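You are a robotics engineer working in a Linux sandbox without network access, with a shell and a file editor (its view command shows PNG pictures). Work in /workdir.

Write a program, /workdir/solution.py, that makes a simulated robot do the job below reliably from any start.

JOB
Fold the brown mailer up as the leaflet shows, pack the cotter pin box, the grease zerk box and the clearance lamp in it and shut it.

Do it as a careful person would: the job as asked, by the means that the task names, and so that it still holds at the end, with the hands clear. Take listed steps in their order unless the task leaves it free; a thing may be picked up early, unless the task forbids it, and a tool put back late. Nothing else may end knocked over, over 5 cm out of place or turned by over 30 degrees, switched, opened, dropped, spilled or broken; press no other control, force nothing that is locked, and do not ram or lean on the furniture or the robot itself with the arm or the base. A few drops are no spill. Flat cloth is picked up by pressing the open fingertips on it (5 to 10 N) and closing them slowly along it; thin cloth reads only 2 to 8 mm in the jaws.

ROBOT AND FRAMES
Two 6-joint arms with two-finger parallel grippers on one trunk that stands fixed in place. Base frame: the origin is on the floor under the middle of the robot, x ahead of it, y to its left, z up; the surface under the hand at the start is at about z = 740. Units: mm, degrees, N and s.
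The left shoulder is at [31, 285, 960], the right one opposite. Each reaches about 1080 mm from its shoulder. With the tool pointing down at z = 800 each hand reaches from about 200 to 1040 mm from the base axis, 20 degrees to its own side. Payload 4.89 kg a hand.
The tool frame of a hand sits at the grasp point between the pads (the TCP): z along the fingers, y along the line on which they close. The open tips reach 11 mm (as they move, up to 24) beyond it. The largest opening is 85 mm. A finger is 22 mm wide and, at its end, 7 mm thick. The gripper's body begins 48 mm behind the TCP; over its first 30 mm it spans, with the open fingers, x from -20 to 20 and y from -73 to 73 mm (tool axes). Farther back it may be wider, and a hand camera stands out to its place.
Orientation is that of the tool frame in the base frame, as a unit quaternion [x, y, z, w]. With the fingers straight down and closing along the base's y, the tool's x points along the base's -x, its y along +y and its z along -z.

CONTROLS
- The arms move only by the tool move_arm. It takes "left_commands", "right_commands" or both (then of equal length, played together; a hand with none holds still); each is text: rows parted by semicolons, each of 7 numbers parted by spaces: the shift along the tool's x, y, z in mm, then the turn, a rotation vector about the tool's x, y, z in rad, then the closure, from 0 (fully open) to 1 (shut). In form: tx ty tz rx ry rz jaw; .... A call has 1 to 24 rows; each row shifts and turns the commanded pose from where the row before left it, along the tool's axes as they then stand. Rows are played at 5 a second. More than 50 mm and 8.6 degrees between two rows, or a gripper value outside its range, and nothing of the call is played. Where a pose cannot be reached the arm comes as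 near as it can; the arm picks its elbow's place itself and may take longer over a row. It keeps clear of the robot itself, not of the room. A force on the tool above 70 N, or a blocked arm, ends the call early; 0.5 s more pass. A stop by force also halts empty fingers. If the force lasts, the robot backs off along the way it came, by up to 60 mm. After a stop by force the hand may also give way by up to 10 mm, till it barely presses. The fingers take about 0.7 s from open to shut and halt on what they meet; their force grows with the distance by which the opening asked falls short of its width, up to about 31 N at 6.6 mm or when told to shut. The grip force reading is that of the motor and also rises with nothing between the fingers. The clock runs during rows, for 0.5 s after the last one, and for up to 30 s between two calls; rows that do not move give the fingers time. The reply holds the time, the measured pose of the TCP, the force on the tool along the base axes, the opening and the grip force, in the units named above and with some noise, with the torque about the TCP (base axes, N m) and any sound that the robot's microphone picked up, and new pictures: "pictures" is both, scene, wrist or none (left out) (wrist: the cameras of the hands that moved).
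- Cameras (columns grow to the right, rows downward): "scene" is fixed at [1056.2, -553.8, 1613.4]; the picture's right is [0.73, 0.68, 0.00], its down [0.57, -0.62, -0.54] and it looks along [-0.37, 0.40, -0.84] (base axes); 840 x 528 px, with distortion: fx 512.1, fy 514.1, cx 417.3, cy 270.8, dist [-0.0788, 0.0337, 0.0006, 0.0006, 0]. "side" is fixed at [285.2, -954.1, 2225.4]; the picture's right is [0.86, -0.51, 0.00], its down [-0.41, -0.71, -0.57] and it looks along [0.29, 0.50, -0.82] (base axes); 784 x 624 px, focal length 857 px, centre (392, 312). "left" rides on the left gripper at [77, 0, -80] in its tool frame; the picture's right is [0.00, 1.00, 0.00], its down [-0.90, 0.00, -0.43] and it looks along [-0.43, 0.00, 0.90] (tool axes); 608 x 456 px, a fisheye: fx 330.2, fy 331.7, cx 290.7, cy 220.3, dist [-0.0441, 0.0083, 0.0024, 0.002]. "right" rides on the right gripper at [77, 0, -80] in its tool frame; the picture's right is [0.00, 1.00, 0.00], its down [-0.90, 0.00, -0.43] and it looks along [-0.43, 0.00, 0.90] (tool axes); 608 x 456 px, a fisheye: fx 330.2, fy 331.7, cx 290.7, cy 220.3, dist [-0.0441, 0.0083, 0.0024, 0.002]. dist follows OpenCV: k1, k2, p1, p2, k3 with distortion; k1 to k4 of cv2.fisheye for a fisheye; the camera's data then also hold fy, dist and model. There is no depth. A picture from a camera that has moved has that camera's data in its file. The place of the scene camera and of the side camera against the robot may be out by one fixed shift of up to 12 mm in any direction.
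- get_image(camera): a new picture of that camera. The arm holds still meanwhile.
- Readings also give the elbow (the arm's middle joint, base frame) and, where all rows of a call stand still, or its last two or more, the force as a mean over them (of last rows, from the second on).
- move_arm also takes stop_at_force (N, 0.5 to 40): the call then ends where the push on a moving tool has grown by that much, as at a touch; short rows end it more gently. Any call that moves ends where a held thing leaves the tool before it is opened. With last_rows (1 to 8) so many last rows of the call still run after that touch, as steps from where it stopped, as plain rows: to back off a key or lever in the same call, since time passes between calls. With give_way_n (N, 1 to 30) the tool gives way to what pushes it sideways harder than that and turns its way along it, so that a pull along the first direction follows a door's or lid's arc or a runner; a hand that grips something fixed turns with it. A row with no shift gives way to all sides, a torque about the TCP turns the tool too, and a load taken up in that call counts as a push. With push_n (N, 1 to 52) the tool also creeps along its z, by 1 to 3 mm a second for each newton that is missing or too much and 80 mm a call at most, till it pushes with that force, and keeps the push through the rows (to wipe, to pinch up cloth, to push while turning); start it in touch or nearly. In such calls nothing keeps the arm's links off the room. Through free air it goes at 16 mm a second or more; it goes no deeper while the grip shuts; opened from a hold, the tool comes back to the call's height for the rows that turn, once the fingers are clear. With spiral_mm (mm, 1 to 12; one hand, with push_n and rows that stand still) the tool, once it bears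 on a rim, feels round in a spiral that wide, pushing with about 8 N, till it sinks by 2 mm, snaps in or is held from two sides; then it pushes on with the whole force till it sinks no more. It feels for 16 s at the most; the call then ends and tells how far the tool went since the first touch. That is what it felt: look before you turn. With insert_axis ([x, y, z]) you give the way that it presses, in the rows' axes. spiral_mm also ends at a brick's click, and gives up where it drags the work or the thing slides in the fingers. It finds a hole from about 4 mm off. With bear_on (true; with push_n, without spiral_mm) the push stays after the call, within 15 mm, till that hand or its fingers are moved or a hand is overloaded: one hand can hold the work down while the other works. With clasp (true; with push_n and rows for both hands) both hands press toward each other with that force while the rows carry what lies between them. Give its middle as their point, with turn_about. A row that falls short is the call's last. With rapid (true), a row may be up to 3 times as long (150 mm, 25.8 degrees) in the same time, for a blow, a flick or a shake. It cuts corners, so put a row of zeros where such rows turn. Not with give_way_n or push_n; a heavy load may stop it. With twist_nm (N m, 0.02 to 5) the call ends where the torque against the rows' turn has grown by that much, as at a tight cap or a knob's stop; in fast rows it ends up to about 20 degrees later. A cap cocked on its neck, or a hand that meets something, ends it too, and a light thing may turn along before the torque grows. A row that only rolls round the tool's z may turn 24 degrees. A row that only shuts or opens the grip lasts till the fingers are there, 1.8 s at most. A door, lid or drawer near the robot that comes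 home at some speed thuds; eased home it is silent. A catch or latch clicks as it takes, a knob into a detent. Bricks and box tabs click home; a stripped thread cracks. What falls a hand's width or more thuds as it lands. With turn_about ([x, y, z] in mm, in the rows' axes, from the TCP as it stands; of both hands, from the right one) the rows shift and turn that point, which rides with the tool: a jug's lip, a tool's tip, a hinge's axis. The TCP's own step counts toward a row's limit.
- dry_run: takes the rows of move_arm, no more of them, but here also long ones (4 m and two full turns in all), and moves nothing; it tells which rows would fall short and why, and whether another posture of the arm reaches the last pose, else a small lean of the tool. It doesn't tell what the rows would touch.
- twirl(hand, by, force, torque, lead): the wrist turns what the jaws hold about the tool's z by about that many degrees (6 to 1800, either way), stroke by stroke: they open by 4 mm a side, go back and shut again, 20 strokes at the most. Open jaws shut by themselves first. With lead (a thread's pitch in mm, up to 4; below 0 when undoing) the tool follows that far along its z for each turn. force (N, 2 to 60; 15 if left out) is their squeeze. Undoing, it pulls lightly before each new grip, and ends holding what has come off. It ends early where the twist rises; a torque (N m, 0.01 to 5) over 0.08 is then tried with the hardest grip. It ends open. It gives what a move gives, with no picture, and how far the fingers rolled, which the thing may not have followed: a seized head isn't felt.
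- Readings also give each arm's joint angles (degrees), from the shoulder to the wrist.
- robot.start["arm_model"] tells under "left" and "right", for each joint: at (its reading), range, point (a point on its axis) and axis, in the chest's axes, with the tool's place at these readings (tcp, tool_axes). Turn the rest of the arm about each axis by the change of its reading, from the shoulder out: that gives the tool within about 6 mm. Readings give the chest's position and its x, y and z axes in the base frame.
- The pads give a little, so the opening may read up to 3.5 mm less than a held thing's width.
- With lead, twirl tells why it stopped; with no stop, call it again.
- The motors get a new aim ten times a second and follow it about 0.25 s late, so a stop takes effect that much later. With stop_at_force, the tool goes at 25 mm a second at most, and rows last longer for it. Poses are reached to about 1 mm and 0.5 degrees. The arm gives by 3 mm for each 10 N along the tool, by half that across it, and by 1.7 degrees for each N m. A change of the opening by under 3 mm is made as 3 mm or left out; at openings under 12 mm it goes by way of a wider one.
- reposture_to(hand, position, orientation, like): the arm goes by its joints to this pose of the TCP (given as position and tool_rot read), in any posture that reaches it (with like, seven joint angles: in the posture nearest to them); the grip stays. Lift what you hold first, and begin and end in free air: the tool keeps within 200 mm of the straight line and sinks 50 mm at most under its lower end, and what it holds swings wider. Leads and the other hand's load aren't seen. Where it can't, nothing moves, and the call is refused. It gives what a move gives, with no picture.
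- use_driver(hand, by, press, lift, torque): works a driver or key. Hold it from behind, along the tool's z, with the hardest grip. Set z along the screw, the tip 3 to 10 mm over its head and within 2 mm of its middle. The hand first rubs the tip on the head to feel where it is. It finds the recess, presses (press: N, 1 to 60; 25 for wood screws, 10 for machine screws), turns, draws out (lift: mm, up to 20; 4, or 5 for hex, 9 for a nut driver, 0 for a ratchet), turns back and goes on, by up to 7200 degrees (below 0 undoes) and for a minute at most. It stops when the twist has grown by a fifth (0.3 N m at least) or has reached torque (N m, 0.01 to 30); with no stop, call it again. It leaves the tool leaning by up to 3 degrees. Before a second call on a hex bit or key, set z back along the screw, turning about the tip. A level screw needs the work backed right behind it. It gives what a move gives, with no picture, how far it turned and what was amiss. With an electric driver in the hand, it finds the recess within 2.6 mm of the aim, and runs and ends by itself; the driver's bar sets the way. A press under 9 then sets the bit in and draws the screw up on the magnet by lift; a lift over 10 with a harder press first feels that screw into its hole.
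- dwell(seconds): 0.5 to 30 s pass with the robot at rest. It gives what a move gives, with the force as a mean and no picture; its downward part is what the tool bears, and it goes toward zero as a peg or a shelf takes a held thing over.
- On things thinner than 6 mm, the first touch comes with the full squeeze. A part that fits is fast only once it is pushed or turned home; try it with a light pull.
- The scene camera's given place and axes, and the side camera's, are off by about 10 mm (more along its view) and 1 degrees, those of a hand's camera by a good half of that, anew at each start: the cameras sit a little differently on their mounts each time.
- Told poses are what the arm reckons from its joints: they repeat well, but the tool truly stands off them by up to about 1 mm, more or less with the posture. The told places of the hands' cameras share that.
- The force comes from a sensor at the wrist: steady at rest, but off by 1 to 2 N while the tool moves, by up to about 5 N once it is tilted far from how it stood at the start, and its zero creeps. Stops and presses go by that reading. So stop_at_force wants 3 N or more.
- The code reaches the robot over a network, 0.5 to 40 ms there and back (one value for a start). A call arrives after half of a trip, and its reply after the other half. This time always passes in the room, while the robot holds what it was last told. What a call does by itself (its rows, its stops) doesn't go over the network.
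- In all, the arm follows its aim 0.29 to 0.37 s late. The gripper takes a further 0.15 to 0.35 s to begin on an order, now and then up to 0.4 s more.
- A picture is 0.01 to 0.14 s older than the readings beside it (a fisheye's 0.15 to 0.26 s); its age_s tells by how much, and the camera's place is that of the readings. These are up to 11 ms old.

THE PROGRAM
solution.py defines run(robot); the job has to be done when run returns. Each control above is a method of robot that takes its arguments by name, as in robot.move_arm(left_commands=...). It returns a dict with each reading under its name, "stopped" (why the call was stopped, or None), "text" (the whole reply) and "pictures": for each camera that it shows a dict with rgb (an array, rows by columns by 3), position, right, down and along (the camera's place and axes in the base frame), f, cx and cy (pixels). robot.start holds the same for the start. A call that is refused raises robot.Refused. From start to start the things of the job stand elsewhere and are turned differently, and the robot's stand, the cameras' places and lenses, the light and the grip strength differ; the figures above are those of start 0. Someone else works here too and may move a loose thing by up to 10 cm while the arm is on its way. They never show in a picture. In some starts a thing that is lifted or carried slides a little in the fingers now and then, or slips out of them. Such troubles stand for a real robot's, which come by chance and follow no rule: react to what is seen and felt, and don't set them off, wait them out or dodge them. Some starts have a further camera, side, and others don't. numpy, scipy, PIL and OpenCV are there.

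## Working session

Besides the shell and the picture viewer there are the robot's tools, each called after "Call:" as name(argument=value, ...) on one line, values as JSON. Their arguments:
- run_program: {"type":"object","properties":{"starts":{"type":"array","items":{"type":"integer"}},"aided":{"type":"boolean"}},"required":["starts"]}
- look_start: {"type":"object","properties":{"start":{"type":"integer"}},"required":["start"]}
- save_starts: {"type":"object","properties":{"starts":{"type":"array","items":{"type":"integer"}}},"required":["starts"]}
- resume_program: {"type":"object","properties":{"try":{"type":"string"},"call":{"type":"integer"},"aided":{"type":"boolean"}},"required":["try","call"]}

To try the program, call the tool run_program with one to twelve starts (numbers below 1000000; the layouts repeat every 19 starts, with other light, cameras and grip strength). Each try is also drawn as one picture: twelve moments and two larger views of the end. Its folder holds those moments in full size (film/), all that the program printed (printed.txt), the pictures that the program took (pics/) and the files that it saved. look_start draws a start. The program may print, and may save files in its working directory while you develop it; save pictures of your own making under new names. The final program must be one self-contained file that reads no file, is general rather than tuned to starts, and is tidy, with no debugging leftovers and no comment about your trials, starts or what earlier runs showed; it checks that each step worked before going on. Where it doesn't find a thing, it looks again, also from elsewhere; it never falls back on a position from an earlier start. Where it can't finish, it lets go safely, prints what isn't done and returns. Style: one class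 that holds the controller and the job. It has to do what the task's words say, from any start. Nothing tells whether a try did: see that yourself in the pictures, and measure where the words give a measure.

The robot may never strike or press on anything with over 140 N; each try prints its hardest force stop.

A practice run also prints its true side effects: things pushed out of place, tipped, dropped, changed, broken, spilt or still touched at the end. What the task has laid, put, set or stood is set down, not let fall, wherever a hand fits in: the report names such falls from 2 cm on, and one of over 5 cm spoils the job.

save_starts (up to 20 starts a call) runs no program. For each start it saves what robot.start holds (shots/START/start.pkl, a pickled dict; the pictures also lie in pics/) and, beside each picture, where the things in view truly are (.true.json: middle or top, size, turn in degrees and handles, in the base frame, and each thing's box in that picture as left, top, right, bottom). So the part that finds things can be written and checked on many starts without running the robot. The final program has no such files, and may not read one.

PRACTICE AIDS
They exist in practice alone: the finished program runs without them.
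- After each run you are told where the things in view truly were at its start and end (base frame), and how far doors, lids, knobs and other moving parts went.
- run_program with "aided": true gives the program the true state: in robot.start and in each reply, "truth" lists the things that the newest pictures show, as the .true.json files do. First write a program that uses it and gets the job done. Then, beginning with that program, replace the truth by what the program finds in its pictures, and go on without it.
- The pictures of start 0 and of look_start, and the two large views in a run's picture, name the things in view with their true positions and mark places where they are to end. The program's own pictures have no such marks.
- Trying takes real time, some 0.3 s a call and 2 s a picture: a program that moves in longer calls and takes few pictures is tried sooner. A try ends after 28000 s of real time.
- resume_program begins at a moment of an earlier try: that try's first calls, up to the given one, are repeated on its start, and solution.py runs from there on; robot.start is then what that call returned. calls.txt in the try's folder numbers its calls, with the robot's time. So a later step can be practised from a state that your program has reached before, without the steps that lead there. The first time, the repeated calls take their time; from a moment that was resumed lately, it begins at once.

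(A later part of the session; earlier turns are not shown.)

```bash
cd /workdir; for d in runs/067*; do echo $d $(grep -c pinch_side $d/log.txt) pinch, $(grep -c "regain_side" $d/log.txt) regain, $(grep -c "loc FAIL" $d/log.txt) fail, $(grep -c nudge $d/log.txt) nudge, $(grep -c "heard" $d/log.txt) heard; grep -E "spot" $d/log.txt | awk '$5>20 && $5<45 || $5>60 || $5=="None"' | cut -c1-100; done; grep -B1 -h "left the tool" runs/0[3-6]*/log.txt | grep -v ">>" | awk '{print $3}' | sort | uniq -c; grep -h "loc ok" runs/067*/log.txt | sed 's/.*\] \([01]\.[0-9][0-9]\).*/\1/' | sort -n | head -12 | tr '\n' ' '
```

```text
runs/067_start2011 32 pinch, 0 regain, 0 fail, 6 nudge, 2 heard
runs/067_start24 33 pinch, 0 regain, 0 fail, 12 nudge, 2 heard
# 273 spot grease None [-0. -5.  0.] 
runs/067_start25 33 pinch, 0 regain, 0 fail, 18 nudge, 2 heard
runs/067_start4001 34 pinch, 0 regain, 0 fail, 12 nudge, 2 heard
runs/067_start4002 34 pinch, 0 regain, 0 fail, 6 nudge, 2 heard
# 258 spot grease None [-0. -5.  0.] 
runs/067_start4003 34 pinch, 0 regain, 0 fail, 12 nudge, 2 heard
# 287 spot cleara None [329.8  49.4 -84.1] 
# 291 spot cleara 79 [379.7 108.6 -81.4] 
     58 
      3 _run_code/shut_lid
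      1 _run_code/tuck_lid
      3 _run_module_as_main/_run_code
      2 bring/carry
     10 close/roll_side
      9 close_side/pinch_side
      1 close_side/regain_side
      1 inspect/park
      2 lock_side/roll_side
     10 persist/shut_lid
      1 pinch_side/rep
     13 shut_lid/tuck_lid
0.53 0.55 0.61 0.63 0.63 0.63 0.64 0.65 0.65 0.65 0.66 0.67 
```

View /workdir/runs/067_start4001/film.png

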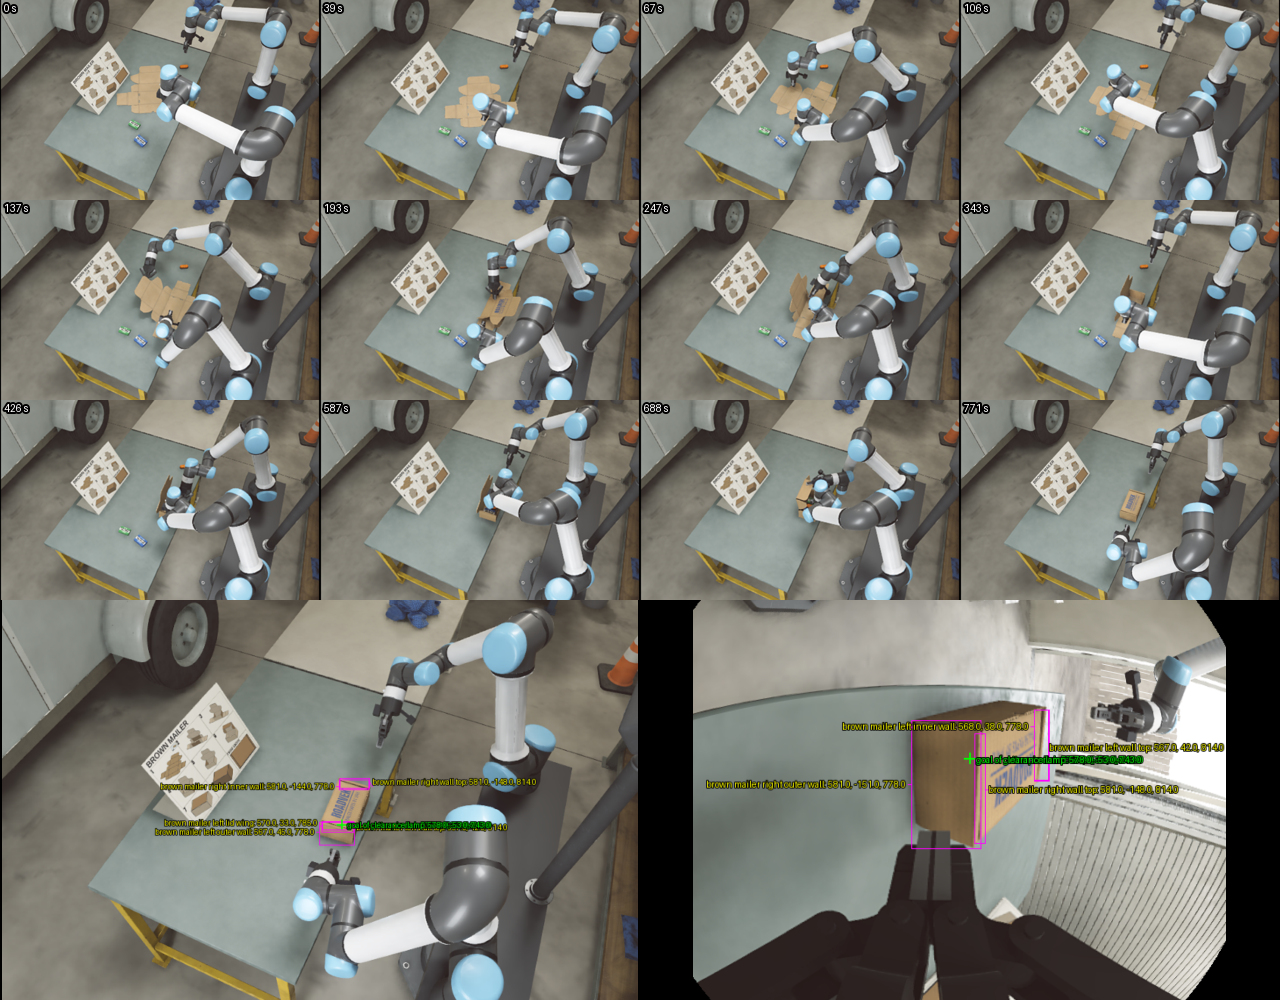

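```bash
cd /workdir; grep -B1 "left the tool" runs/0[3-6]*/log.txt | grep -A1 "bring/carry" | cut -c1-260; for d in runs/054* runs/055*; do echo -n "$(basename $d):$(wc -l < $d/calls.txt) "; done; echo; cat src/*.py > solution.py; python3 -m py_compile solution.py; python3 -m pyflakes solution.py 2>&1 | head; cp solution.py dev/sol_v2.py
```

```text
runs/047_start18/log.txt-206 t404 bring/carry l [753.6 347.2 786.5] F[1.2 0.7 0.4] w43.2 f0.0
runs/047_start18/log.txt:      >> stopped in row 7 (left hand): the held thing left the tool; the commanded pose is now the measured one
--
runs/047_start18/log.txt-287 t516 bring/carry r [ 760.6 -361.4  787.1] F[ 0.9 -0.4  0. ] w26.1 f0.0
runs/047_start18/log.txt:      >> stopped in row 5 (right hand): the held thing left the tool; the commanded pose is now the measured one
054_start19:414 054_start20:383 054_start21:402 054_start22:442 054_start23:379 054_start26:403 054_start27:392 054_start28:385 054_start31:407 054_start33:394 055_start1003:385 055_start2011:390 055_start24:16 055_start25:51 055_start29:368 055_start30:400 055_start3050:376 055_start32:413 055_start34:386 055_start35:371 055_start36:408 055_start37:369 
python3.13: No module named pyflakes
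```

Call:
run_program(starts=[5000,5001,5002,5003,5004,5005,5006,5007,5008,5009,5010,5011], aided=false)

```text
start 5000: the program ran to its end; ended at 795 s after 434 calls; force stops 0; side effects: none; picture: runs/068_start5000/film.png
truly, at the start (base frame, mm): brown mailer middle [793.0, -116.0, 741.0], turned 158.0 degrees; cotter pin box middle [625.0, 197.0, 748.0], turned 165.0 degrees; brown mailer inside top [792.0, -120.0, 743.0], turned 158.0 degrees; grease zerk box middle [852.0, 198.0, 748.0], turned -45.0 degrees; clearance lamp middle [655.0, -458.0, 748.0], turned -112.0 degrees; brown mailer right inner wall middle [594.0, -37.0, 741.0], turned to 0.0 degrees (shut 90.0, open 0.0); brown mailer tuck flap middle [693.0, -369.0, 741.0], turned to -0.0 degrees (shut 90.0, open 0.0); brown mailer right lid wing middle [619.0, -245.0, 741.0], turned to 0.0 degrees (shut 90.0, open 0.0); brown mailer lid middle [725.0, -288.0, 741.0], turned to -0.0 degrees (shut 90.0, open 0.0); brown mailer right front ear middle [715.0, 13.0, 741.0], turned to -0.0 degrees (shut 90.0, open 0.0); brown mailer right wall top middle [631.0, -52.0, 741.0], turned to 0.0 degrees (shut 90.0, open 0.0); brown mailer right outer wall middle [668.0, -66.0, 741.0], turned to -0.0 degrees (shut 90.0, open 0.0); brown mailer right back ear middle [648.0, -157.0, 741.0], turned to 0.0 degrees (shut 90.0, open 0.0); brown mailer back wall middle [759.0, -203.0, 741.0], turned to -0.0 degrees (shut 90.0, open 0.0); brown mailer left lid wing middle [832.0, -329.0, 741.0], turned to 0.0 degrees (shut 90.0, open 0.0); brown mailer left back ear middle [871.0, -245.0, 741.0], turned to 0.0 degrees (shut 90.0, open 0.0)
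truly, at the end (base frame, mm): brown mailer middle [621.0, -57.0, 741.0], turned -87.0 degrees; cotter pin box middle [624.0, -13.0, 751.0], turned -176.0 degrees; brown mailer inside top [625.0, -56.0, 743.0], turned -87.0 degrees; grease zerk box middle [631.0, -106.0, 751.0], turned 3.0 degrees; clearance lamp middle [624.0, -61.0, 751.0], turned -177.0 degrees; brown mailer right wall top middle [626.0, -152.0, 814.0], turned to 93.7 degrees (shut 90.0, open 0.0); brown mailer left wall top middle [615.0, 38.0, 814.0], turned to 93.1 degrees (shut 90.0, open 0.0); brown mailer right front ear middle [595.0, -153.0, 777.0], turned to 89.5 degrees (shut 90.0, open 0.0); brown mailer left front ear middle [584.0, 36.0, 777.0], turned to 89.5 degrees (shut 90.0, open 0.0); brown mailer right outer wall middle [627.0, -155.0, 778.0], turned to 89.6 degrees (shut 90.0, open 0.0); brown mailer left outer wall middle [615.0, 42.0, 778.0], turned to 89.6 degrees (shut 90.0, open 0.0); brown mailer right inner wall middle [626.0, -148.0, 778.0], turned to 85.7 degrees (shut 90.0, open 0.0); brown mailer left inner wall middle [616.0, 35.0, 778.0], turned to 86.4 degrees (shut 90.0, open 0.0); brown mailer right lid wing middle [628.0, -142.0, 785.0], turned to 92.1 degrees (shut 90.0, open 0.0); brown mailer left lid wing middle [618.0, 30.0, 785.0], turned to 90.0 degrees (shut 90.0, open 0.0); brown mailer right back ear middle [657.0, -150.0, 776.0], turned to 89.5 degrees (shut 90.0, open 0.0)
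truly, parts that move: brown mailer right inner wall turns from 90 (shut) to 0 (open) degrees: 0 at the start, 0 to 108 on the way, 85.7 at the end; brown mailer tuck flap turns from 90 (shut) to 0 (open) degrees: -0 at the start, -0.2 to 116.6 on the way, 88.2 at the end; brown mailer right lid wing turns from 90 (shut) to 0 (open) degrees: 0 at the start, -0.1 to 160.5 on the way, 92.1 at the end; brown mailer lid turns from 90 (shut) to 0 (open) degrees: -0 at the start, -8.2 to 91.5 on the way, 91.5 at the end; brown mailer right front ear turns from 90 (shut) to 0 (open) degrees: -0 at the start, -20.3 to 156.2 on the way, 89.5 at the end; brown mailer right wall top turns from 90 (shut) to 0 (open) degrees: 0 at the start, 0 to 99.1 on the way, 93.7 at the end; brown mailer right outer wall turns from 90 (shut) to 0 (open) degrees: -0 at the start, -0.1 to 90.4 on the way, 89.6 at the end; brown mailer right back ear turns from 90 (shut) to 0 (open) degrees: 0 at the start, -37.3 to 157.6 on the way, 89.5 at the end
The mailer is folded, packed and shut.

start 5001: the program ran to its end; ended at 694 s after 364 calls; force stops 0; side effects: none; picture: runs/068_start5001/film.png
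truly, at the start (base frame, mm): brown mailer middle [639.0, -29.0, 741.0], turned -81.0 degrees; cotter pin box middle [892.0, 146.0, 748.0], turned -66.0 degrees; brown mailer inside top [642.0, -28.0, 743.0], turned -81.0 degrees; grease zerk box middle [618.0, 348.0, 748.0], turned -170.0 degrees; clearance lamp middle [780.0, -389.0, 748.0], turned 103.0 degrees; brown mailer left inner wall middle [606.0, 183.0, 741.0], turned to 0.0 degrees (shut 90.0, open 0.0); brown mailer left wall top middle [612.0, 144.0, 741.0], turned to 0.0 degrees (shut 90.0, open 0.0); brown mailer left front ear middle [530.0, 76.0, 741.0], turned to -0.0 degrees (shut 90.0, open 0.0); brown mailer left outer wall middle [618.0, 104.0, 741.0], turned to -0.0 degrees (shut 90.0, open 0.0); brown mailer right front ear middle [566.0, -162.0, 741.0], turned to -0.0 degrees (shut 90.0, open 0.0); brown mailer right inner wall middle [671.0, -241.0, 741.0], turned to 0.0 degrees (shut 90.0, open 0.0); brown mailer left back ear middle [711.0, 104.0, 741.0], turned to 0.0 degrees (shut 90.0, open 0.0); brown mailer right wall top middle [665.0, -202.0, 741.0], turned to 0.0 degrees (shut 90.0, open 0.0); brown mailer right outer wall middle [659.0, -162.0, 741.0], turned to -0.0 degrees (shut 90.0, open 0.0); brown mailer front wall middle [547.0, -43.0, 741.0], turned to -0.0 degrees (shut 90.0, open 0.0); brown mailer right back ear middle [747.0, -134.0, 741.0], turned to 0.0 degrees (shut 90.0, open 0.0)
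truly, at the end (base frame, mm): brown mailer middle [628.0, -27.0, 741.0], turned -85.0 degrees; cotter pin box middle [631.0, 25.0, 751.0], turned 5.0 degrees; brown mailer inside top [632.0, -26.0, 743.0], turned -85.0 degrees; grease zerk box middle [638.0, -81.0, 751.0], turned -175.0 degrees; clearance lamp middle [631.0, -29.0, 751.0], turned -175.0 degrees; brown mailer left wall top middle [620.0, 68.0, 814.0], turned to 90.7 degrees (shut 90.0, open 0.0); brown mailer right wall top middle [636.0, -122.0, 814.0], turned to 93.7 degrees (shut 90.0, open 0.0); brown mailer left front ear middle [588.0, 65.0, 777.0], turned to 89.5 degrees (shut 90.0, open 0.0); brown mailer left outer wall middle [619.0, 71.0, 778.0], turned to 89.6 degrees (shut 90.0, open 0.0); brown mailer right outer wall middle [636.0, -125.0, 778.0], turned to 89.6 degrees (shut 90.0, open 0.0); brown mailer left inner wall middle [620.0, 64.0, 778.0], turned to 88.8 degrees (shut 90.0, open 0.0); brown mailer left lid wing middle [622.0, 60.0, 785.0], turned to 89.2 degrees (shut 90.0, open 0.0); brown mailer right inner wall middle [635.0, -118.0, 778.0], turned to 85.8 degrees (shut 90.0, open 0.0); brown mailer right lid wing middle [637.0, -112.0, 785.0], turned to 92.4 degrees (shut 90.0, open 0.0); brown mailer left back ear middle [650.0, 71.0, 776.0], turned to 89.5 degrees (shut 90.0, open 0.0); brown mailer right back ear middle [666.0, -119.0, 776.0], turned to 89.5 degrees (shut 90.0, open 0.0)
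truly, parts that move: brown mailer left inner wall turns from 90 (shut) to 0 (open) degrees: 0 at the start, 0 to 110.2 on the way, 88.8 at the end; brown mailer left wall top turns from 90 (shut) to 0 (open) degrees: 0 at the start, -0.6 to 99.4 on the way, 90.7 at the end; brown mailer left front ear turns from 90 (shut) to 0 (open) degrees: -0 at the start, -17.7 to 156.5 on the way, 89.5 at the end; brown mailer left outer wall turns from 90 (shut) to 0 (open) degrees: -0 at the start, -0.2 to 90.3 on the way, 89.6 at the end; brown mailer right front ear turns from 90 (shut) to 0 (open) degrees: -0 at the start, -17.7 to 158.6 on the way, 89.5 at the end; brown mailer right inner wall turns from 90 (shut) to 0 (open) degrees: 0 at the start, 0 to 109.7 on the way, 85.8 at the end; brown mailer left back ear turns from 90 (shut) to 0 (open) degrees: 0 at the start, -33.6 to 154.2 on the way, 89.5 at the end; brown mailer right wall top turns from 90 (shut) to 0 (open) degrees: 0 at the start, 0 to 99 on the way, 93.7 at the end
The mailer is folded, packed and shut.

start 5002: the program ran to its end; ended at 786 s after 426 calls; force stops 0; side effects: none; picture: runs/068_start5002/film.png
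truly, at the start (base frame, mm): brown mailer middle [809.0, 108.0, 741.0], turned 149.0 degrees; cotter pin box middle [682.0, 420.0, 748.0], turned -31.0 degrees; brown mailer inside top [807.0, 105.0, 743.0], turned 149.0 degrees; grease zerk box middle [953.0, 337.0, 748.0], turned -37.0 degrees; clearance lamp middle [779.0, -241.0, 748.0], turned -29.0 degrees; brown mailer tuck flap middle [670.0, -126.0, 741.0], turned to -0.0 degrees (shut 90.0, open 0.0); brown mailer lid middle [715.0, -50.0, 741.0], turned to -0.0 degrees (shut 90.0, open 0.0); brown mailer right lid wing middle [617.0, 8.0, 741.0], turned to 0.0 degrees (shut 90.0, open 0.0); brown mailer right front ear middle [753.0, 248.0, 741.0], turned to -0.0 degrees (shut 90.0, open 0.0); brown mailer right inner wall middle [625.0, 218.0, 741.0], turned to 0.0 degrees (shut 90.0, open 0.0); brown mailer left lid wing middle [813.0, -108.0, 741.0], turned to 0.0 degrees (shut 90.0, open 0.0); brown mailer right wall top middle [659.0, 198.0, 741.0], turned to 0.0 degrees (shut 90.0, open 0.0); brown mailer back wall middle [761.0, 28.0, 741.0], turned to -0.0 degrees (shut 90.0, open 0.0); brown mailer right outer wall middle [693.0, 177.0, 741.0], turned to -0.0 degrees (shut 90.0, open 0.0); brown mailer right back ear middle [659.0, 91.0, 741.0], turned to 0.0 degrees (shut 90.0, open 0.0); brown mailer front wall middle [857.0, 188.0, 741.0], turned to 0.0 degrees (shut 90.0, open 0.0)
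truly, at the end (base frame, mm): brown mailer middle [619.0, 56.0, 741.0], turned -88.0 degrees; cotter pin box middle [621.0, 106.0, 751.0], turned 2.0 degrees; grease zerk box middle [625.0, 6.0, 751.0], turned -1.0 degrees; clearance lamp middle [620.0, 53.0, 751.0], turned 2.0 degrees; brown mailer left wall top middle [615.0, 151.0, 814.0], turned to 91.1 degrees (shut 90.0, open 0.0); brown mailer right wall top middle [622.0, -39.0, 814.0], turned to 90.4 degrees (shut 90.0, open 0.0); brown mailer left front ear middle [584.0, 150.0, 777.0], turned to 89.5 degrees (shut 90.0, open 0.0); brown mailer left outer wall middle [615.0, 154.0, 778.0], turned to 89.6 degrees (shut 90.0, open 0.0); brown mailer right outer wall middle [622.0, -43.0, 778.0], turned to 89.6 degrees (shut 90.0, open 0.0); brown mailer left inner wall middle [615.0, 147.0, 778.0], turned to 88.3 degrees (shut 90.0, open 0.0); brown mailer left lid wing middle [618.0, 143.0, 785.0], turned to 90.5 degrees (shut 90.0, open 0.0); brown mailer right inner wall middle [622.0, -36.0, 779.0], turned to 89.0 degrees (shut 90.0, open 0.0); brown mailer right lid wing middle [623.0, -30.0, 785.0], turned to 91.7 degrees (shut 90.0, open 0.0); brown mailer left back ear middle [646.0, 152.0, 776.0], turned to 89.5 degrees (shut 90.0, open 0.0); brown mailer lid middle [619.0, 56.0, 812.0], turned to 91.4 degrees (shut 90.0, open 0.0); brown mailer front wall middle [562.0, 54.0, 778.0], turned to 89.3 degrees (shut 90.0, open 0.0)
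truly, parts that move: brown mailer tuck flap turns from 90 (shut) to 0 (open) degrees: -0 at the start, -0 to 116.1 on the way, 88.2 at the end; brown mailer lid turns from 90 (shut) to 0 (open) degrees: -0 at the start, -8.9 to 91.4 on the way, 91.4 at the end; brown mailer right lid wing turns from 90 (shut) to 0 (open) degrees: 0 at the start, -0.2 to 160.2 on the way, 91.7 at the end; brown mailer right front ear turns from 90 (shut) to 0 (open) degrees: -0 at the start, -16.6 to 154.8 on the way, 89.5 at the end; brown mailer right inner wall turns from 90 (shut) to 0 (open) degrees: 0 at the start, 0 to 110.6 on the way, 89 at the end; brown mailer left lid wing turns from 90 (shut) to 0 (open) degrees: 0 at the start, 0 to 158.4 on the way, 90.5 at the end; brown mailer right wall top turns from 90 (shut) to 0 (open) degrees: 0 at the start, 0 to 98.5 on the way, 90.4 at the end; brown mailer back wall turns from 90 (shut) to 0 (open) degrees: -0 at the start, -1.5 to 149.2 on the way, 91 at the end
The mailer is folded, packed and shut.

start 5003: the program ran to its end; ended at 116 s after 98 calls; force stops 0; side effects: none; picture: runs/068_start5003/film.png
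truly, at the start (base frame, mm): brown mailer middle [601.0, 14.0, 741.0], turned -109.0 degrees; cotter pin box middle [846.0, 347.0, 748.0], turned 67.0 degrees; brown mailer inside top [605.0, 12.0, 743.0], turned -109.0 degrees; grease zerk box middle [563.0, 270.0, 748.0], turned 14.0 degrees; clearance lamp middle [763.0, -427.0, 748.0], turned 5.0 degrees; brown mailer right wall top middle [545.0, -152.0, 741.0], turned to 0.0 degrees (shut 90.0, open 0.0); brown mailer right outer wall middle [558.0, -114.0, 741.0], turned to -0.0 degrees (shut 90.0, open 0.0); brown mailer right back ear middle [649.0, -129.0, 741.0], turned to 0.0 degrees (shut 90.0, open 0.0); brown mailer right inner wall middle [533.0, -189.0, 741.0], turned to 0.0 degrees (shut 90.0, open 0.0); brown mailer left front ear middle [552.0, 157.0, 741.0], turned to -0.0 degrees (shut 90.0, open 0.0); brown mailer left inner wall middle [669.0, 217.0, 741.0], turned to 0.0 degrees (shut 90.0, open 0.0); brown mailer left wall top middle [657.0, 179.0, 741.0], turned to 0.0 degrees (shut 90.0, open 0.0); brown mailer right front ear middle [476.0, -71.0, 741.0], turned to -0.0 degrees (shut 90.0, open 0.0); brown mailer left outer wall middle [644.0, 142.0, 741.0], turned to -0.0 degrees (shut 90.0, open 0.0); brown mailer right lid wing middle [739.0, -153.0, 741.0], turned to 0.0 degrees (shut 90.0, open 0.0); brown mailer back wall middle [689.0, -16.0, 741.0], turned to -0.0 degrees (shut 90.0, open 0.0)
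truly, at the end (base frame, mm): brown mailer middle [601.0, 14.0, 741.0], turned -109.0 degrees; cotter pin box middle [846.0, 347.0, 748.0], turned 67.0 degrees; brown mailer inside top [605.0, 12.0, 743.0], turned -109.0 degrees; grease zerk box middle [573.0, 236.0, 748.0], turned 16.0 degrees; clearance lamp middle [763.0, -427.0, 748.0], turned 5.0 degrees; brown mailer left front ear middle [552.0, 157.0, 741.0], turned to -0.0 degrees (shut 90.0, open 0.0); brown mailer left inner wall middle [669.0, 217.0, 741.0], turned to 0.0 degrees (shut 90.0, open 0.0); brown mailer left wall top middle [657.0, 179.0, 741.0], turned to 0.0 degrees (shut 90.0, open 0.0); brown mailer left outer wall middle [644.0, 142.0, 741.0], turned to -0.0 degrees (shut 90.0, open 0.0); brown mailer front wall middle [513.0, 43.0, 741.0], turned to -0.0 degrees (shut 90.0, open 0.0); brown mailer left back ear middle [726.0, 98.0, 741.0], turned to 0.0 degrees (shut 90.0, open 0.0); brown mailer back wall middle [689.0, -16.0, 741.0], turned to -0.0 degrees (shut 90.0, open 0.0); brown mailer right front ear middle [476.0, -71.0, 741.0], turned to -0.0 degrees (shut 90.0, open 0.0); brown mailer right inner wall middle [533.0, -189.0, 741.0], turned to 0.0 degrees (shut 90.0, open 0.0); brown mailer right wall top middle [545.0, -152.0, 741.0], turned to 0.0 degrees (shut 90.0, open 0.0); brown mailer left lid wing middle [812.0, 63.0, 741.0], turned to 0.0 degrees (shut 90.0, open 0.0)
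truly, parts that move: brown mailer right wall top turns from 90 (shut) to 0 (open) degrees: 0 at the start, 0 to 0 on the way, 0 at the end; brown mailer right outer wall turns from 90 (shut) to 0 (open) degrees: -0 at the start, -0 to -0 on the way, -0 at the end; brown mailer right back ear turns from 90 (shut) to 0 (open) degrees: 0 at the start, 0 to 0 on the way, 0 at the end; brown mailer right inner wall turns from 90 (shut) to 0 (open) degrees: 0 at the start, 0 to 0 on the way, 0 at the end; brown mailer left front ear turns from 90 (shut) to 0 (open) degrees: -0 at the start, -0 to -0 on the way, -0 at the end; brown mailer left inner wall turns from 90 (shut) to 0 (open) degrees: 0 at the start, 0 to 0 on the way, 0 at the end; brown mailer left wall top turns from 90 (shut) to 0 (open) degrees: 0 at the start, 0 to 0 on the way, 0 at the end; brown mailer right front ear turns from 90 (shut) to 0 (open) degrees: -0 at the start, -0 to -0 on the way, -0 at the end
Stopped: the grease zerk box cannot be picked up. Not done: laying the blank out, front and back wall, right side wall, left side wall, packing the cotter pin box, packing the grease zerk box, packing the clearance lamp, making room for the wings, wings and tuck flap, shutting the lid.

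start 5004: the program ran to its end; ended at 745 s after 390 calls; force stops 0; side effects: none; picture: runs/068_start5004/film.png
truly, at the start (base frame, mm): brown mailer middle [622.0, 180.0, 741.0], turned -63.0 degrees; cotter pin box middle [661.0, 526.0, 748.0], turned -11.0 degrees; brown mailer inside top [626.0, 182.0, 743.0], turned -63.0 degrees; grease zerk box middle [834.0, 540.0, 748.0], turned -95.0 degrees; clearance lamp middle [643.0, -226.0, 748.0], turned -89.0 degrees; brown mailer right front ear middle [595.0, 32.0, 741.0], turned to -0.0 degrees (shut 90.0, open 0.0); brown mailer right outer wall middle [684.0, 60.0, 741.0], turned to -0.0 degrees (shut 90.0, open 0.0); brown mailer right wall top middle [702.0, 25.0, 741.0], turned to 0.0 degrees (shut 90.0, open 0.0); brown mailer front wall middle [540.0, 138.0, 741.0], turned to -0.0 degrees (shut 90.0, open 0.0); brown mailer right inner wall middle [720.0, -10.0, 741.0], turned to 0.0 degrees (shut 90.0, open 0.0); brown mailer left inner wall middle [524.0, 371.0, 741.0], turned to 0.0 degrees (shut 90.0, open 0.0); brown mailer left wall top middle [542.0, 336.0, 741.0], turned to 0.0 degrees (shut 90.0, open 0.0); brown mailer right back ear middle [758.0, 115.0, 741.0], turned to 0.0 degrees (shut 90.0, open 0.0); brown mailer left back ear middle [649.0, 329.0, 741.0], turned to 0.0 degrees (shut 90.0, open 0.0); brown mailer left outer wall middle [560.0, 300.0, 741.0], turned to -0.0 degrees (shut 90.0, open 0.0); brown mailer left front ear middle [486.0, 245.0, 741.0], turned to -0.0 degrees (shut 90.0, open 0.0)
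truly, at the end (base frame, mm): brown mailer middle [572.0, 56.0, 741.0], turned -85.0 degrees; cotter pin box middle [573.0, 109.0, 751.0], turned 6.0 degrees; brown mailer inside top [576.0, 56.0, 743.0], turned -85.0 degrees; grease zerk box middle [583.0, 7.0, 751.0], turned -177.0 degrees; clearance lamp middle [577.0, 53.0, 751.0], turned -176.0 degrees; brown mailer left wall top middle [564.0, 150.0, 814.0], turned to 92.6 degrees (shut 90.0, open 0.0); brown mailer right wall top middle [581.0, -39.0, 814.0], turned to 93.0 degrees (shut 90.0, open 0.0); brown mailer left front ear middle [532.0, 148.0, 777.0], turned to 89.5 degrees (shut 90.0, open 0.0); brown mailer left outer wall middle [563.0, 154.0, 778.0], turned to 89.6 degrees (shut 90.0, open 0.0); brown mailer right front ear middle [549.0, -42.0, 777.0], turned to 89.5 degrees (shut 90.0, open 0.0); brown mailer right outer wall middle [581.0, -43.0, 778.0], turned to 89.6 degrees (shut 90.0, open 0.0); brown mailer left inner wall middle [564.0, 147.0, 778.0], turned to 86.8 degrees (shut 90.0, open 0.0); brown mailer left lid wing middle [567.0, 142.0, 785.0], turned to 91.2 degrees (shut 90.0, open 0.0); brown mailer right inner wall middle [580.0, -35.0, 778.0], turned to 86.4 degrees (shut 90.0, open 0.0); brown mailer right lid wing middle [582.0, -31.0, 785.0], turned to 90.7 degrees (shut 90.0, open 0.0); brown mailer left back ear middle [594.0, 153.0, 776.0], turned to 89.5 degrees (shut 90.0, open 0.0)
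truly, parts that move: brown mailer right front ear turns from 90 (shut) to 0 (open) degrees: -0 at the start, -19.6 to 153.9 on the way, 89.5 at the end; brown mailer right outer wall turns from 90 (shut) to 0 (open) degrees: -0 at the start, -0 to 90.4 on the way, 89.6 at the end; brown mailer right wall top turns from 90 (shut) to 0 (open) degrees: 0 at the start, 0 to 99 on the way, 93 at the end; brown mailer front wall turns from 90 (shut) to 0 (open) degrees: -0 at the start, -5 to 145.1 on the way, 89.4 at the end; brown mailer right inner wall turns from 90 (shut) to 0 (open) degrees: 0 at the start, 0 to 103.7 on the way, 86.4 at the end; brown mailer left inner wall turns from 90 (shut) to 0 (open) degrees: 0 at the start, 0 to 109.3 on the way, 86.8 at the end; brown mailer left wall top turns from 90 (shut) to 0 (open) degrees: 0 at the start, -0.6 to 99.1 on the way, 92.6 at the end; brown mailer right back ear turns from 90 (shut) to 0 (open) degrees: 0 at the start, -39.9 to 158.8 on the way, 89.5 at the end
The mailer is folded, packed and shut.

start 5005: the program ran to its end; ended at 711 s after 382 calls; force stops 0; side effects: none; picture: runs/068_start5005/film.png
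truly, at the start (base frame, mm): brown mailer middle [711.0, -94.0, 741.0], turned -41.0 degrees; cotter pin box middle [668.0, 356.0, 748.0], turned 68.0 degrees; brown mailer inside top [714.0, -91.0, 743.0], turned -41.0 degrees; grease zerk box middle [792.0, 332.0, 748.0], turned 30.0 degrees; clearance lamp middle [744.0, -331.0, 748.0], turned 33.0 degrees; brown mailer left front ear middle [560.0, -84.0, 741.0], turned to -0.0 degrees (shut 90.0, open 0.0); brown mailer front wall middle [650.0, -164.0, 741.0], turned to 0.0 degrees (shut 90.0, open 0.0); brown mailer left outer wall middle [610.0, -5.0, 741.0], turned to -0.0 degrees (shut 90.0, open 0.0); brown mailer left wall top middle [580.0, 21.0, 741.0], turned to 0.0 degrees (shut 90.0, open 0.0); brown mailer left lid wing middle [747.0, 119.0, 741.0], turned to 0.0 degrees (shut 90.0, open 0.0); brown mailer left inner wall middle [550.0, 47.0, 741.0], turned to 0.0 degrees (shut 90.0, open 0.0); brown mailer right front ear middle [741.0, -242.0, 741.0], turned to -0.0 degrees (shut 90.0, open 0.0); brown mailer left back ear middle [681.0, 54.0, 741.0], turned to 0.0 degrees (shut 90.0, open 0.0); brown mailer back wall middle [773.0, -24.0, 741.0], turned to -0.0 degrees (shut 90.0, open 0.0); brown mailer right outer wall middle [812.0, -183.0, 741.0], turned to -0.0 degrees (shut 90.0, open 0.0)
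truly, at the end (base frame, mm): brown mailer middle [625.0, -2.0, 741.0], turned -86.0 degrees; cotter pin box middle [627.0, 47.0, 751.0], turned 4.0 degrees; brown mailer inside top [629.0, -2.0, 743.0], turned -86.0 degrees; grease zerk box middle [633.0, -52.0, 751.0], turned 4.0 degrees; clearance lamp middle [630.0, -6.0, 751.0], turned 4.0 degrees; brown mailer left wall top middle [619.0, 93.0, 814.0], turned to 91.4 degrees (shut 90.0, open 0.0); brown mailer right wall top middle [631.0, -97.0, 814.0], turned to 93.4 degrees (shut 90.0, open 0.0); brown mailer left front ear middle [587.0, 91.0, 777.0], turned to 89.5 degrees (shut 90.0, open 0.0); brown mailer left outer wall middle [618.0, 96.0, 778.0], turned to 89.6 degrees (shut 90.0, open 0.0); brown mailer right front ear middle [599.0, -99.0, 777.0], turned to 89.5 degrees (shut 90.0, open 0.0); brown mailer right outer wall middle [631.0, -101.0, 778.0], turned to 89.6 degrees (shut 90.0, open 0.0); brown mailer left inner wall middle [619.0, 89.0, 778.0], turned to 88.0 degrees (shut 90.0, open 0.0); brown mailer left lid wing middle [621.0, 84.0, 785.0], turned to 91.1 degrees (shut 90.0, open 0.0); brown mailer right inner wall middle [631.0, -93.0, 778.0], turned to 86.0 degrees (shut 90.0, open 0.0); brown mailer right lid wing middle [632.0, -89.0, 785.0], turned to 90.8 degrees (shut 90.0, open 0.0); brown mailer left back ear middle [649.0, 95.0, 776.0], turned to 89.5 degrees (shut 90.0, open 0.0)
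truly, parts that move: brown mailer left front ear turns from 90 (shut) to 0 (open) degrees: -0 at the start, -17.3 to 155.3 on the way, 89.5 at the end; brown mailer front wall turns from 90 (shut) to 0 (open) degrees: 0 at the start, -4.8 to 144.2 on the way, 89.3 at the end; brown mailer left outer wall turns from 90 (shut) to 0 (open) degrees: -0 at the start, -0.1 to 90.4 on the way, 89.6 at the end; brown mailer left wall top turns from 90 (shut) to 0 (open) degrees: 0 at the start, -0.6 to 99.5 on the way, 91.4 at the end; brown mailer left lid wing turns from 90 (shut) to 0 (open) degrees: 0 at the start, 0 to 158.8 on the way, 91.1 at the end; brown mailer left inner wall turns from 90 (shut) to 0 (open) degrees: 0 at the start, 0 to 109.4 on the way, 88 at the end; brown mailer right front ear turns from 90 (shut) to 0 (open) degrees: -0 at the start, -17.3 to 151.9 on the way, 89.5 at the end; brown mailer left back ear turns from 90 (shut) to 0 (open) degrees: 0 at the start, -32.6 to 157.1 on the way, 89.5 at the end
The mailer is folded, packed and shut.

start 5006: the program ran to its end; ended at 679 s after 352 calls; force stops 0; side effects: none; picture: runs/068_start5006/film.png
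truly, at the start (base frame, mm): brown mailer middle [683.0, 23.0, 741.0], turned -93.0 degrees; cotter pin box middle [894.0, 235.0, 748.0], turned -47.0 degrees; brown mailer inside top [687.0, 23.0, 743.0], turned -93.0 degrees; grease zerk box middle [662.0, 358.0, 748.0], turned 2.0 degrees; clearance lamp middle [660.0, -393.0, 748.0], turned 71.0 degrees; brown mailer right front ear middle [585.0, -92.0, 741.0], turned to -0.0 degrees (shut 90.0, open 0.0); brown mailer left inner wall middle [694.0, 237.0, 741.0], turned to 0.0 degrees (shut 90.0, open 0.0); brown mailer right inner wall middle [672.0, -191.0, 741.0], turned to 0.0 degrees (shut 90.0, open 0.0); brown mailer right wall top middle [674.0, -151.0, 741.0], turned to 0.0 degrees (shut 90.0, open 0.0); brown mailer left wall top middle [692.0, 198.0, 741.0], turned to 0.0 degrees (shut 90.0, open 0.0); brown mailer right outer wall middle [676.0, -112.0, 741.0], turned to -0.0 degrees (shut 90.0, open 0.0); brown mailer left outer wall middle [690.0, 158.0, 741.0], turned to -0.0 degrees (shut 90.0, open 0.0); brown mailer front wall middle [590.0, 28.0, 741.0], turned to 0.0 degrees (shut 90.0, open 0.0); brown mailer left front ear middle [597.0, 148.0, 741.0], turned to -0.0 degrees (shut 90.0, open 0.0); brown mailer left back ear middle [780.0, 139.0, 741.0], turned to 0.0 degrees (shut 90.0, open 0.0); brown mailer right back ear middle [768.0, -101.0, 741.0], turned to 0.0 degrees (shut 90.0, open 0.0)
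truly, at the end (base frame, mm): brown mailer middle [625.0, 13.0, 741.0], turned -88.0 degrees; cotter pin box middle [629.0, 65.0, 751.0], turned 2.0 degrees; brown mailer inside top [629.0, 13.0, 743.0], turned -88.0 degrees; grease zerk box middle [631.0, -40.0, 751.0], turned 2.0 degrees; clearance lamp middle [627.0, 12.0, 751.0], turned 1.0 degrees; brown mailer right wall top middle [628.0, -82.0, 814.0], turned to 93.4 degrees (shut 90.0, open 0.0); brown mailer left wall top middle [621.0, 108.0, 814.0], turned to 91.3 degrees (shut 90.0, open 0.0); brown mailer right outer wall middle [628.0, -85.0, 778.0], turned to 89.6 degrees (shut 90.0, open 0.0); brown mailer left front ear middle [590.0, 107.0, 777.0], turned to 89.5 degrees (shut 90.0, open 0.0); brown mailer left outer wall middle [621.0, 112.0, 778.0], turned to 89.6 degrees (shut 90.0, open 0.0); brown mailer right inner wall middle [628.0, -78.0, 778.0], turned to 86.0 degrees (shut 90.0, open 0.0); brown mailer right lid wing middle [630.0, -72.0, 785.0], turned to 93.0 degrees (shut 90.0, open 0.0); brown mailer left inner wall middle [622.0, 105.0, 778.0], turned to 88.2 degrees (shut 90.0, open 0.0); brown mailer left lid wing middle [624.0, 100.0, 785.0], turned to 91.8 degrees (shut 90.0, open 0.0); brown mailer left back ear middle [652.0, 109.0, 776.0], turned to 89.5 degrees (shut 90.0, open 0.0); brown mailer lid middle [625.0, 13.0, 812.0], turned to 91.4 degrees (shut 90.0, open 0.0)
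truly, parts that move: brown mailer right front ear turns from 90 (shut) to 0 (open) degrees: -0 at the start, -17.5 to 156.1 on the way, 89.5 at the end; brown mailer left inner wall turns from 90 (shut) to 0 (open) degrees: 0 at the start, 0 to 100.1 on the way, 88.2 at the end; brown mailer right inner wall turns from 90 (shut) to 0 (open) degrees: 0 at the start, 0 to 109.4 on the way, 86 at the end; brown mailer right wall top turns from 90 (shut) to 0 (open) degrees: 0 at the start, 0 to 99.1 on the way, 93.4 at the end; brown mailer left wall top turns from 90 (shut) to 0 (open) degrees: 0 at the start, -0.6 to 98.8 on the way, 91.3 at the end; brown mailer right outer wall turns from 90 (shut) to 0 (open) degrees: -0 at the start, -0 to 90.4 on the way, 89.6 at the end; brown mailer left outer wall turns from 90 (shut) to 0 (open) degrees: -0 at the start, -0.1 to 90.3 on the way, 89.6 at the end; brown mailer front wall turns from 90 (shut) to 0 (open) degrees: 0 at the start, -5.2 to 144.3 on the way, 89.3 at the end
The mailer is folded, packed and shut.

start 5007: the program ran to its end; ended at 709 s after 375 calls; force stops 0; side effects: none; picture: runs/068_start5007/film.png
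truly, at the start (base frame, mm): brown mailer middle [676.0, -34.0, 741.0], turned -58.0 degrees; cotter pin box middle [632.0, 419.0, 748.0], turned 43.0 degrees; brown mailer inside top [679.0, -32.0, 743.0], turned -58.0 degrees; grease zerk box middle [666.0, 318.0, 748.0], turned -17.0 degrees; clearance lamp middle [771.0, -334.0, 748.0], turned -173.0 degrees; brown mailer right front ear middle [661.0, -184.0, 741.0], turned to -0.0 degrees (shut 90.0, open 0.0); brown mailer front wall middle [597.0, -83.0, 741.0], turned to -0.0 degrees (shut 90.0, open 0.0); brown mailer left inner wall middle [562.0, 148.0, 741.0], turned to 0.0 degrees (shut 90.0, open 0.0); brown mailer left lid wing middle [771.0, 160.0, 741.0], turned to 0.0 degrees (shut 90.0, open 0.0); brown mailer left back ear middle [690.0, 117.0, 741.0], turned to 0.0 degrees (shut 90.0, open 0.0); brown mailer right outer wall middle [747.0, -148.0, 741.0], turned to -0.0 degrees (shut 90.0, open 0.0); brown mailer left wall top middle [583.0, 115.0, 741.0], turned to 0.0 degrees (shut 90.0, open 0.0); brown mailer right wall top middle [768.0, -182.0, 741.0], turned to 0.0 degrees (shut 90.0, open 0.0); brown mailer right inner wall middle [789.0, -215.0, 741.0], turned to 0.0 degrees (shut 90.0, open 0.0); brown mailer left outer wall middle [604.0, 81.0, 741.0], turned to -0.0 degrees (shut 90.0, open 0.0); brown mailer left front ear middle [534.0, 20.0, 741.0], turned to -0.0 degrees (shut 90.0, open 0.0)
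truly, at the end (base frame, mm): brown mailer middle [623.0, -19.0, 741.0], turned -86.0 degrees; cotter pin box middle [626.0, 33.0, 751.0], turned 3.0 degrees; brown mailer inside top [627.0, -19.0, 743.0], turned -86.0 degrees; grease zerk box middle [629.0, -68.0, 751.0], turned 10.0 degrees; clearance lamp middle [626.0, -24.0, 751.0], turned -177.0 degrees; brown mailer left wall top middle [617.0, 76.0, 814.0], turned to 92.1 degrees (shut 90.0, open 0.0); brown mailer right wall top middle [629.0, -114.0, 814.0], turned to 93.4 degrees (shut 90.0, open 0.0); brown mailer left front ear middle [585.0, 74.0, 777.0], turned to 89.5 degrees (shut 90.0, open 0.0); brown mailer left outer wall middle [616.0, 80.0, 778.0], turned to 89.6 degrees (shut 90.0, open 0.0); brown mailer right front ear middle [598.0, -116.0, 777.0], turned to 89.5 degrees (shut 90.0, open 0.0); brown mailer right outer wall middle [630.0, -117.0, 778.0], turned to 89.6 degrees (shut 90.0, open 0.0); brown mailer left inner wall middle [617.0, 72.0, 778.0], turned to 87.3 degrees (shut 90.0, open 0.0); brown mailer left lid wing middle [619.0, 68.0, 785.0], turned to 91.3 degrees (shut 90.0, open 0.0); brown mailer right inner wall middle [629.0, -110.0, 778.0], turned to 86.0 degrees (shut 90.0, open 0.0); brown mailer right lid wing middle [631.0, -104.0, 785.0], turned to 92.7 degrees (shut 90.0, open 0.0); brown mailer left back ear middle [647.0, 78.0, 776.0], turned to 89.5 degrees (shut 90.0, open 0.0)
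truly, parts that move: brown mailer right front ear turns from 90 (shut) to 0 (open) degrees: -0 at the start, -19.4 to 157.9 on the way, 89.5 at the end; brown mailer front wall turns from 90 (shut) to 0 (open) degrees: -0 at the start, -5.1 to 145 on the way, 89.4 at the end; brown mailer left inner wall turns from 90 (shut) to 0 (open) degrees: 0 at the start, 0 to 110.2 on the way, 87.3 at the end; brown mailer left lid wing turns from 90 (shut) to 0 (open) degrees: 0 at the start, 0 to 159.1 on the way, 91.3 at the end; brown mailer left back ear turns from 90 (shut) to 0 (open) degrees: 0 at the start, -34.6 to 155.5 on the way, 89.5 at the end; brown mailer right outer wall turns from 90 (shut) to 0 (open) degrees: -0 at the start, -0 to 90.4 on the way, 89.6 at the end; brown mailer left wall top turns from 90 (shut) to 0 (open) degrees: 0 at the start, -0.6 to 99.4 on the way, 92.1 at the end; brown mailer right wall top turns from 90 (shut) to 0 (open) degrees: 0 at the start, 0 to 99 on the way, 93.4 at the end
The mailer is folded, packed and shut.

start 5008: the program ran to its end; ended at 758 s after 409 calls; force stops 0; side effects: none; picture: runs/068_start5008/film.png
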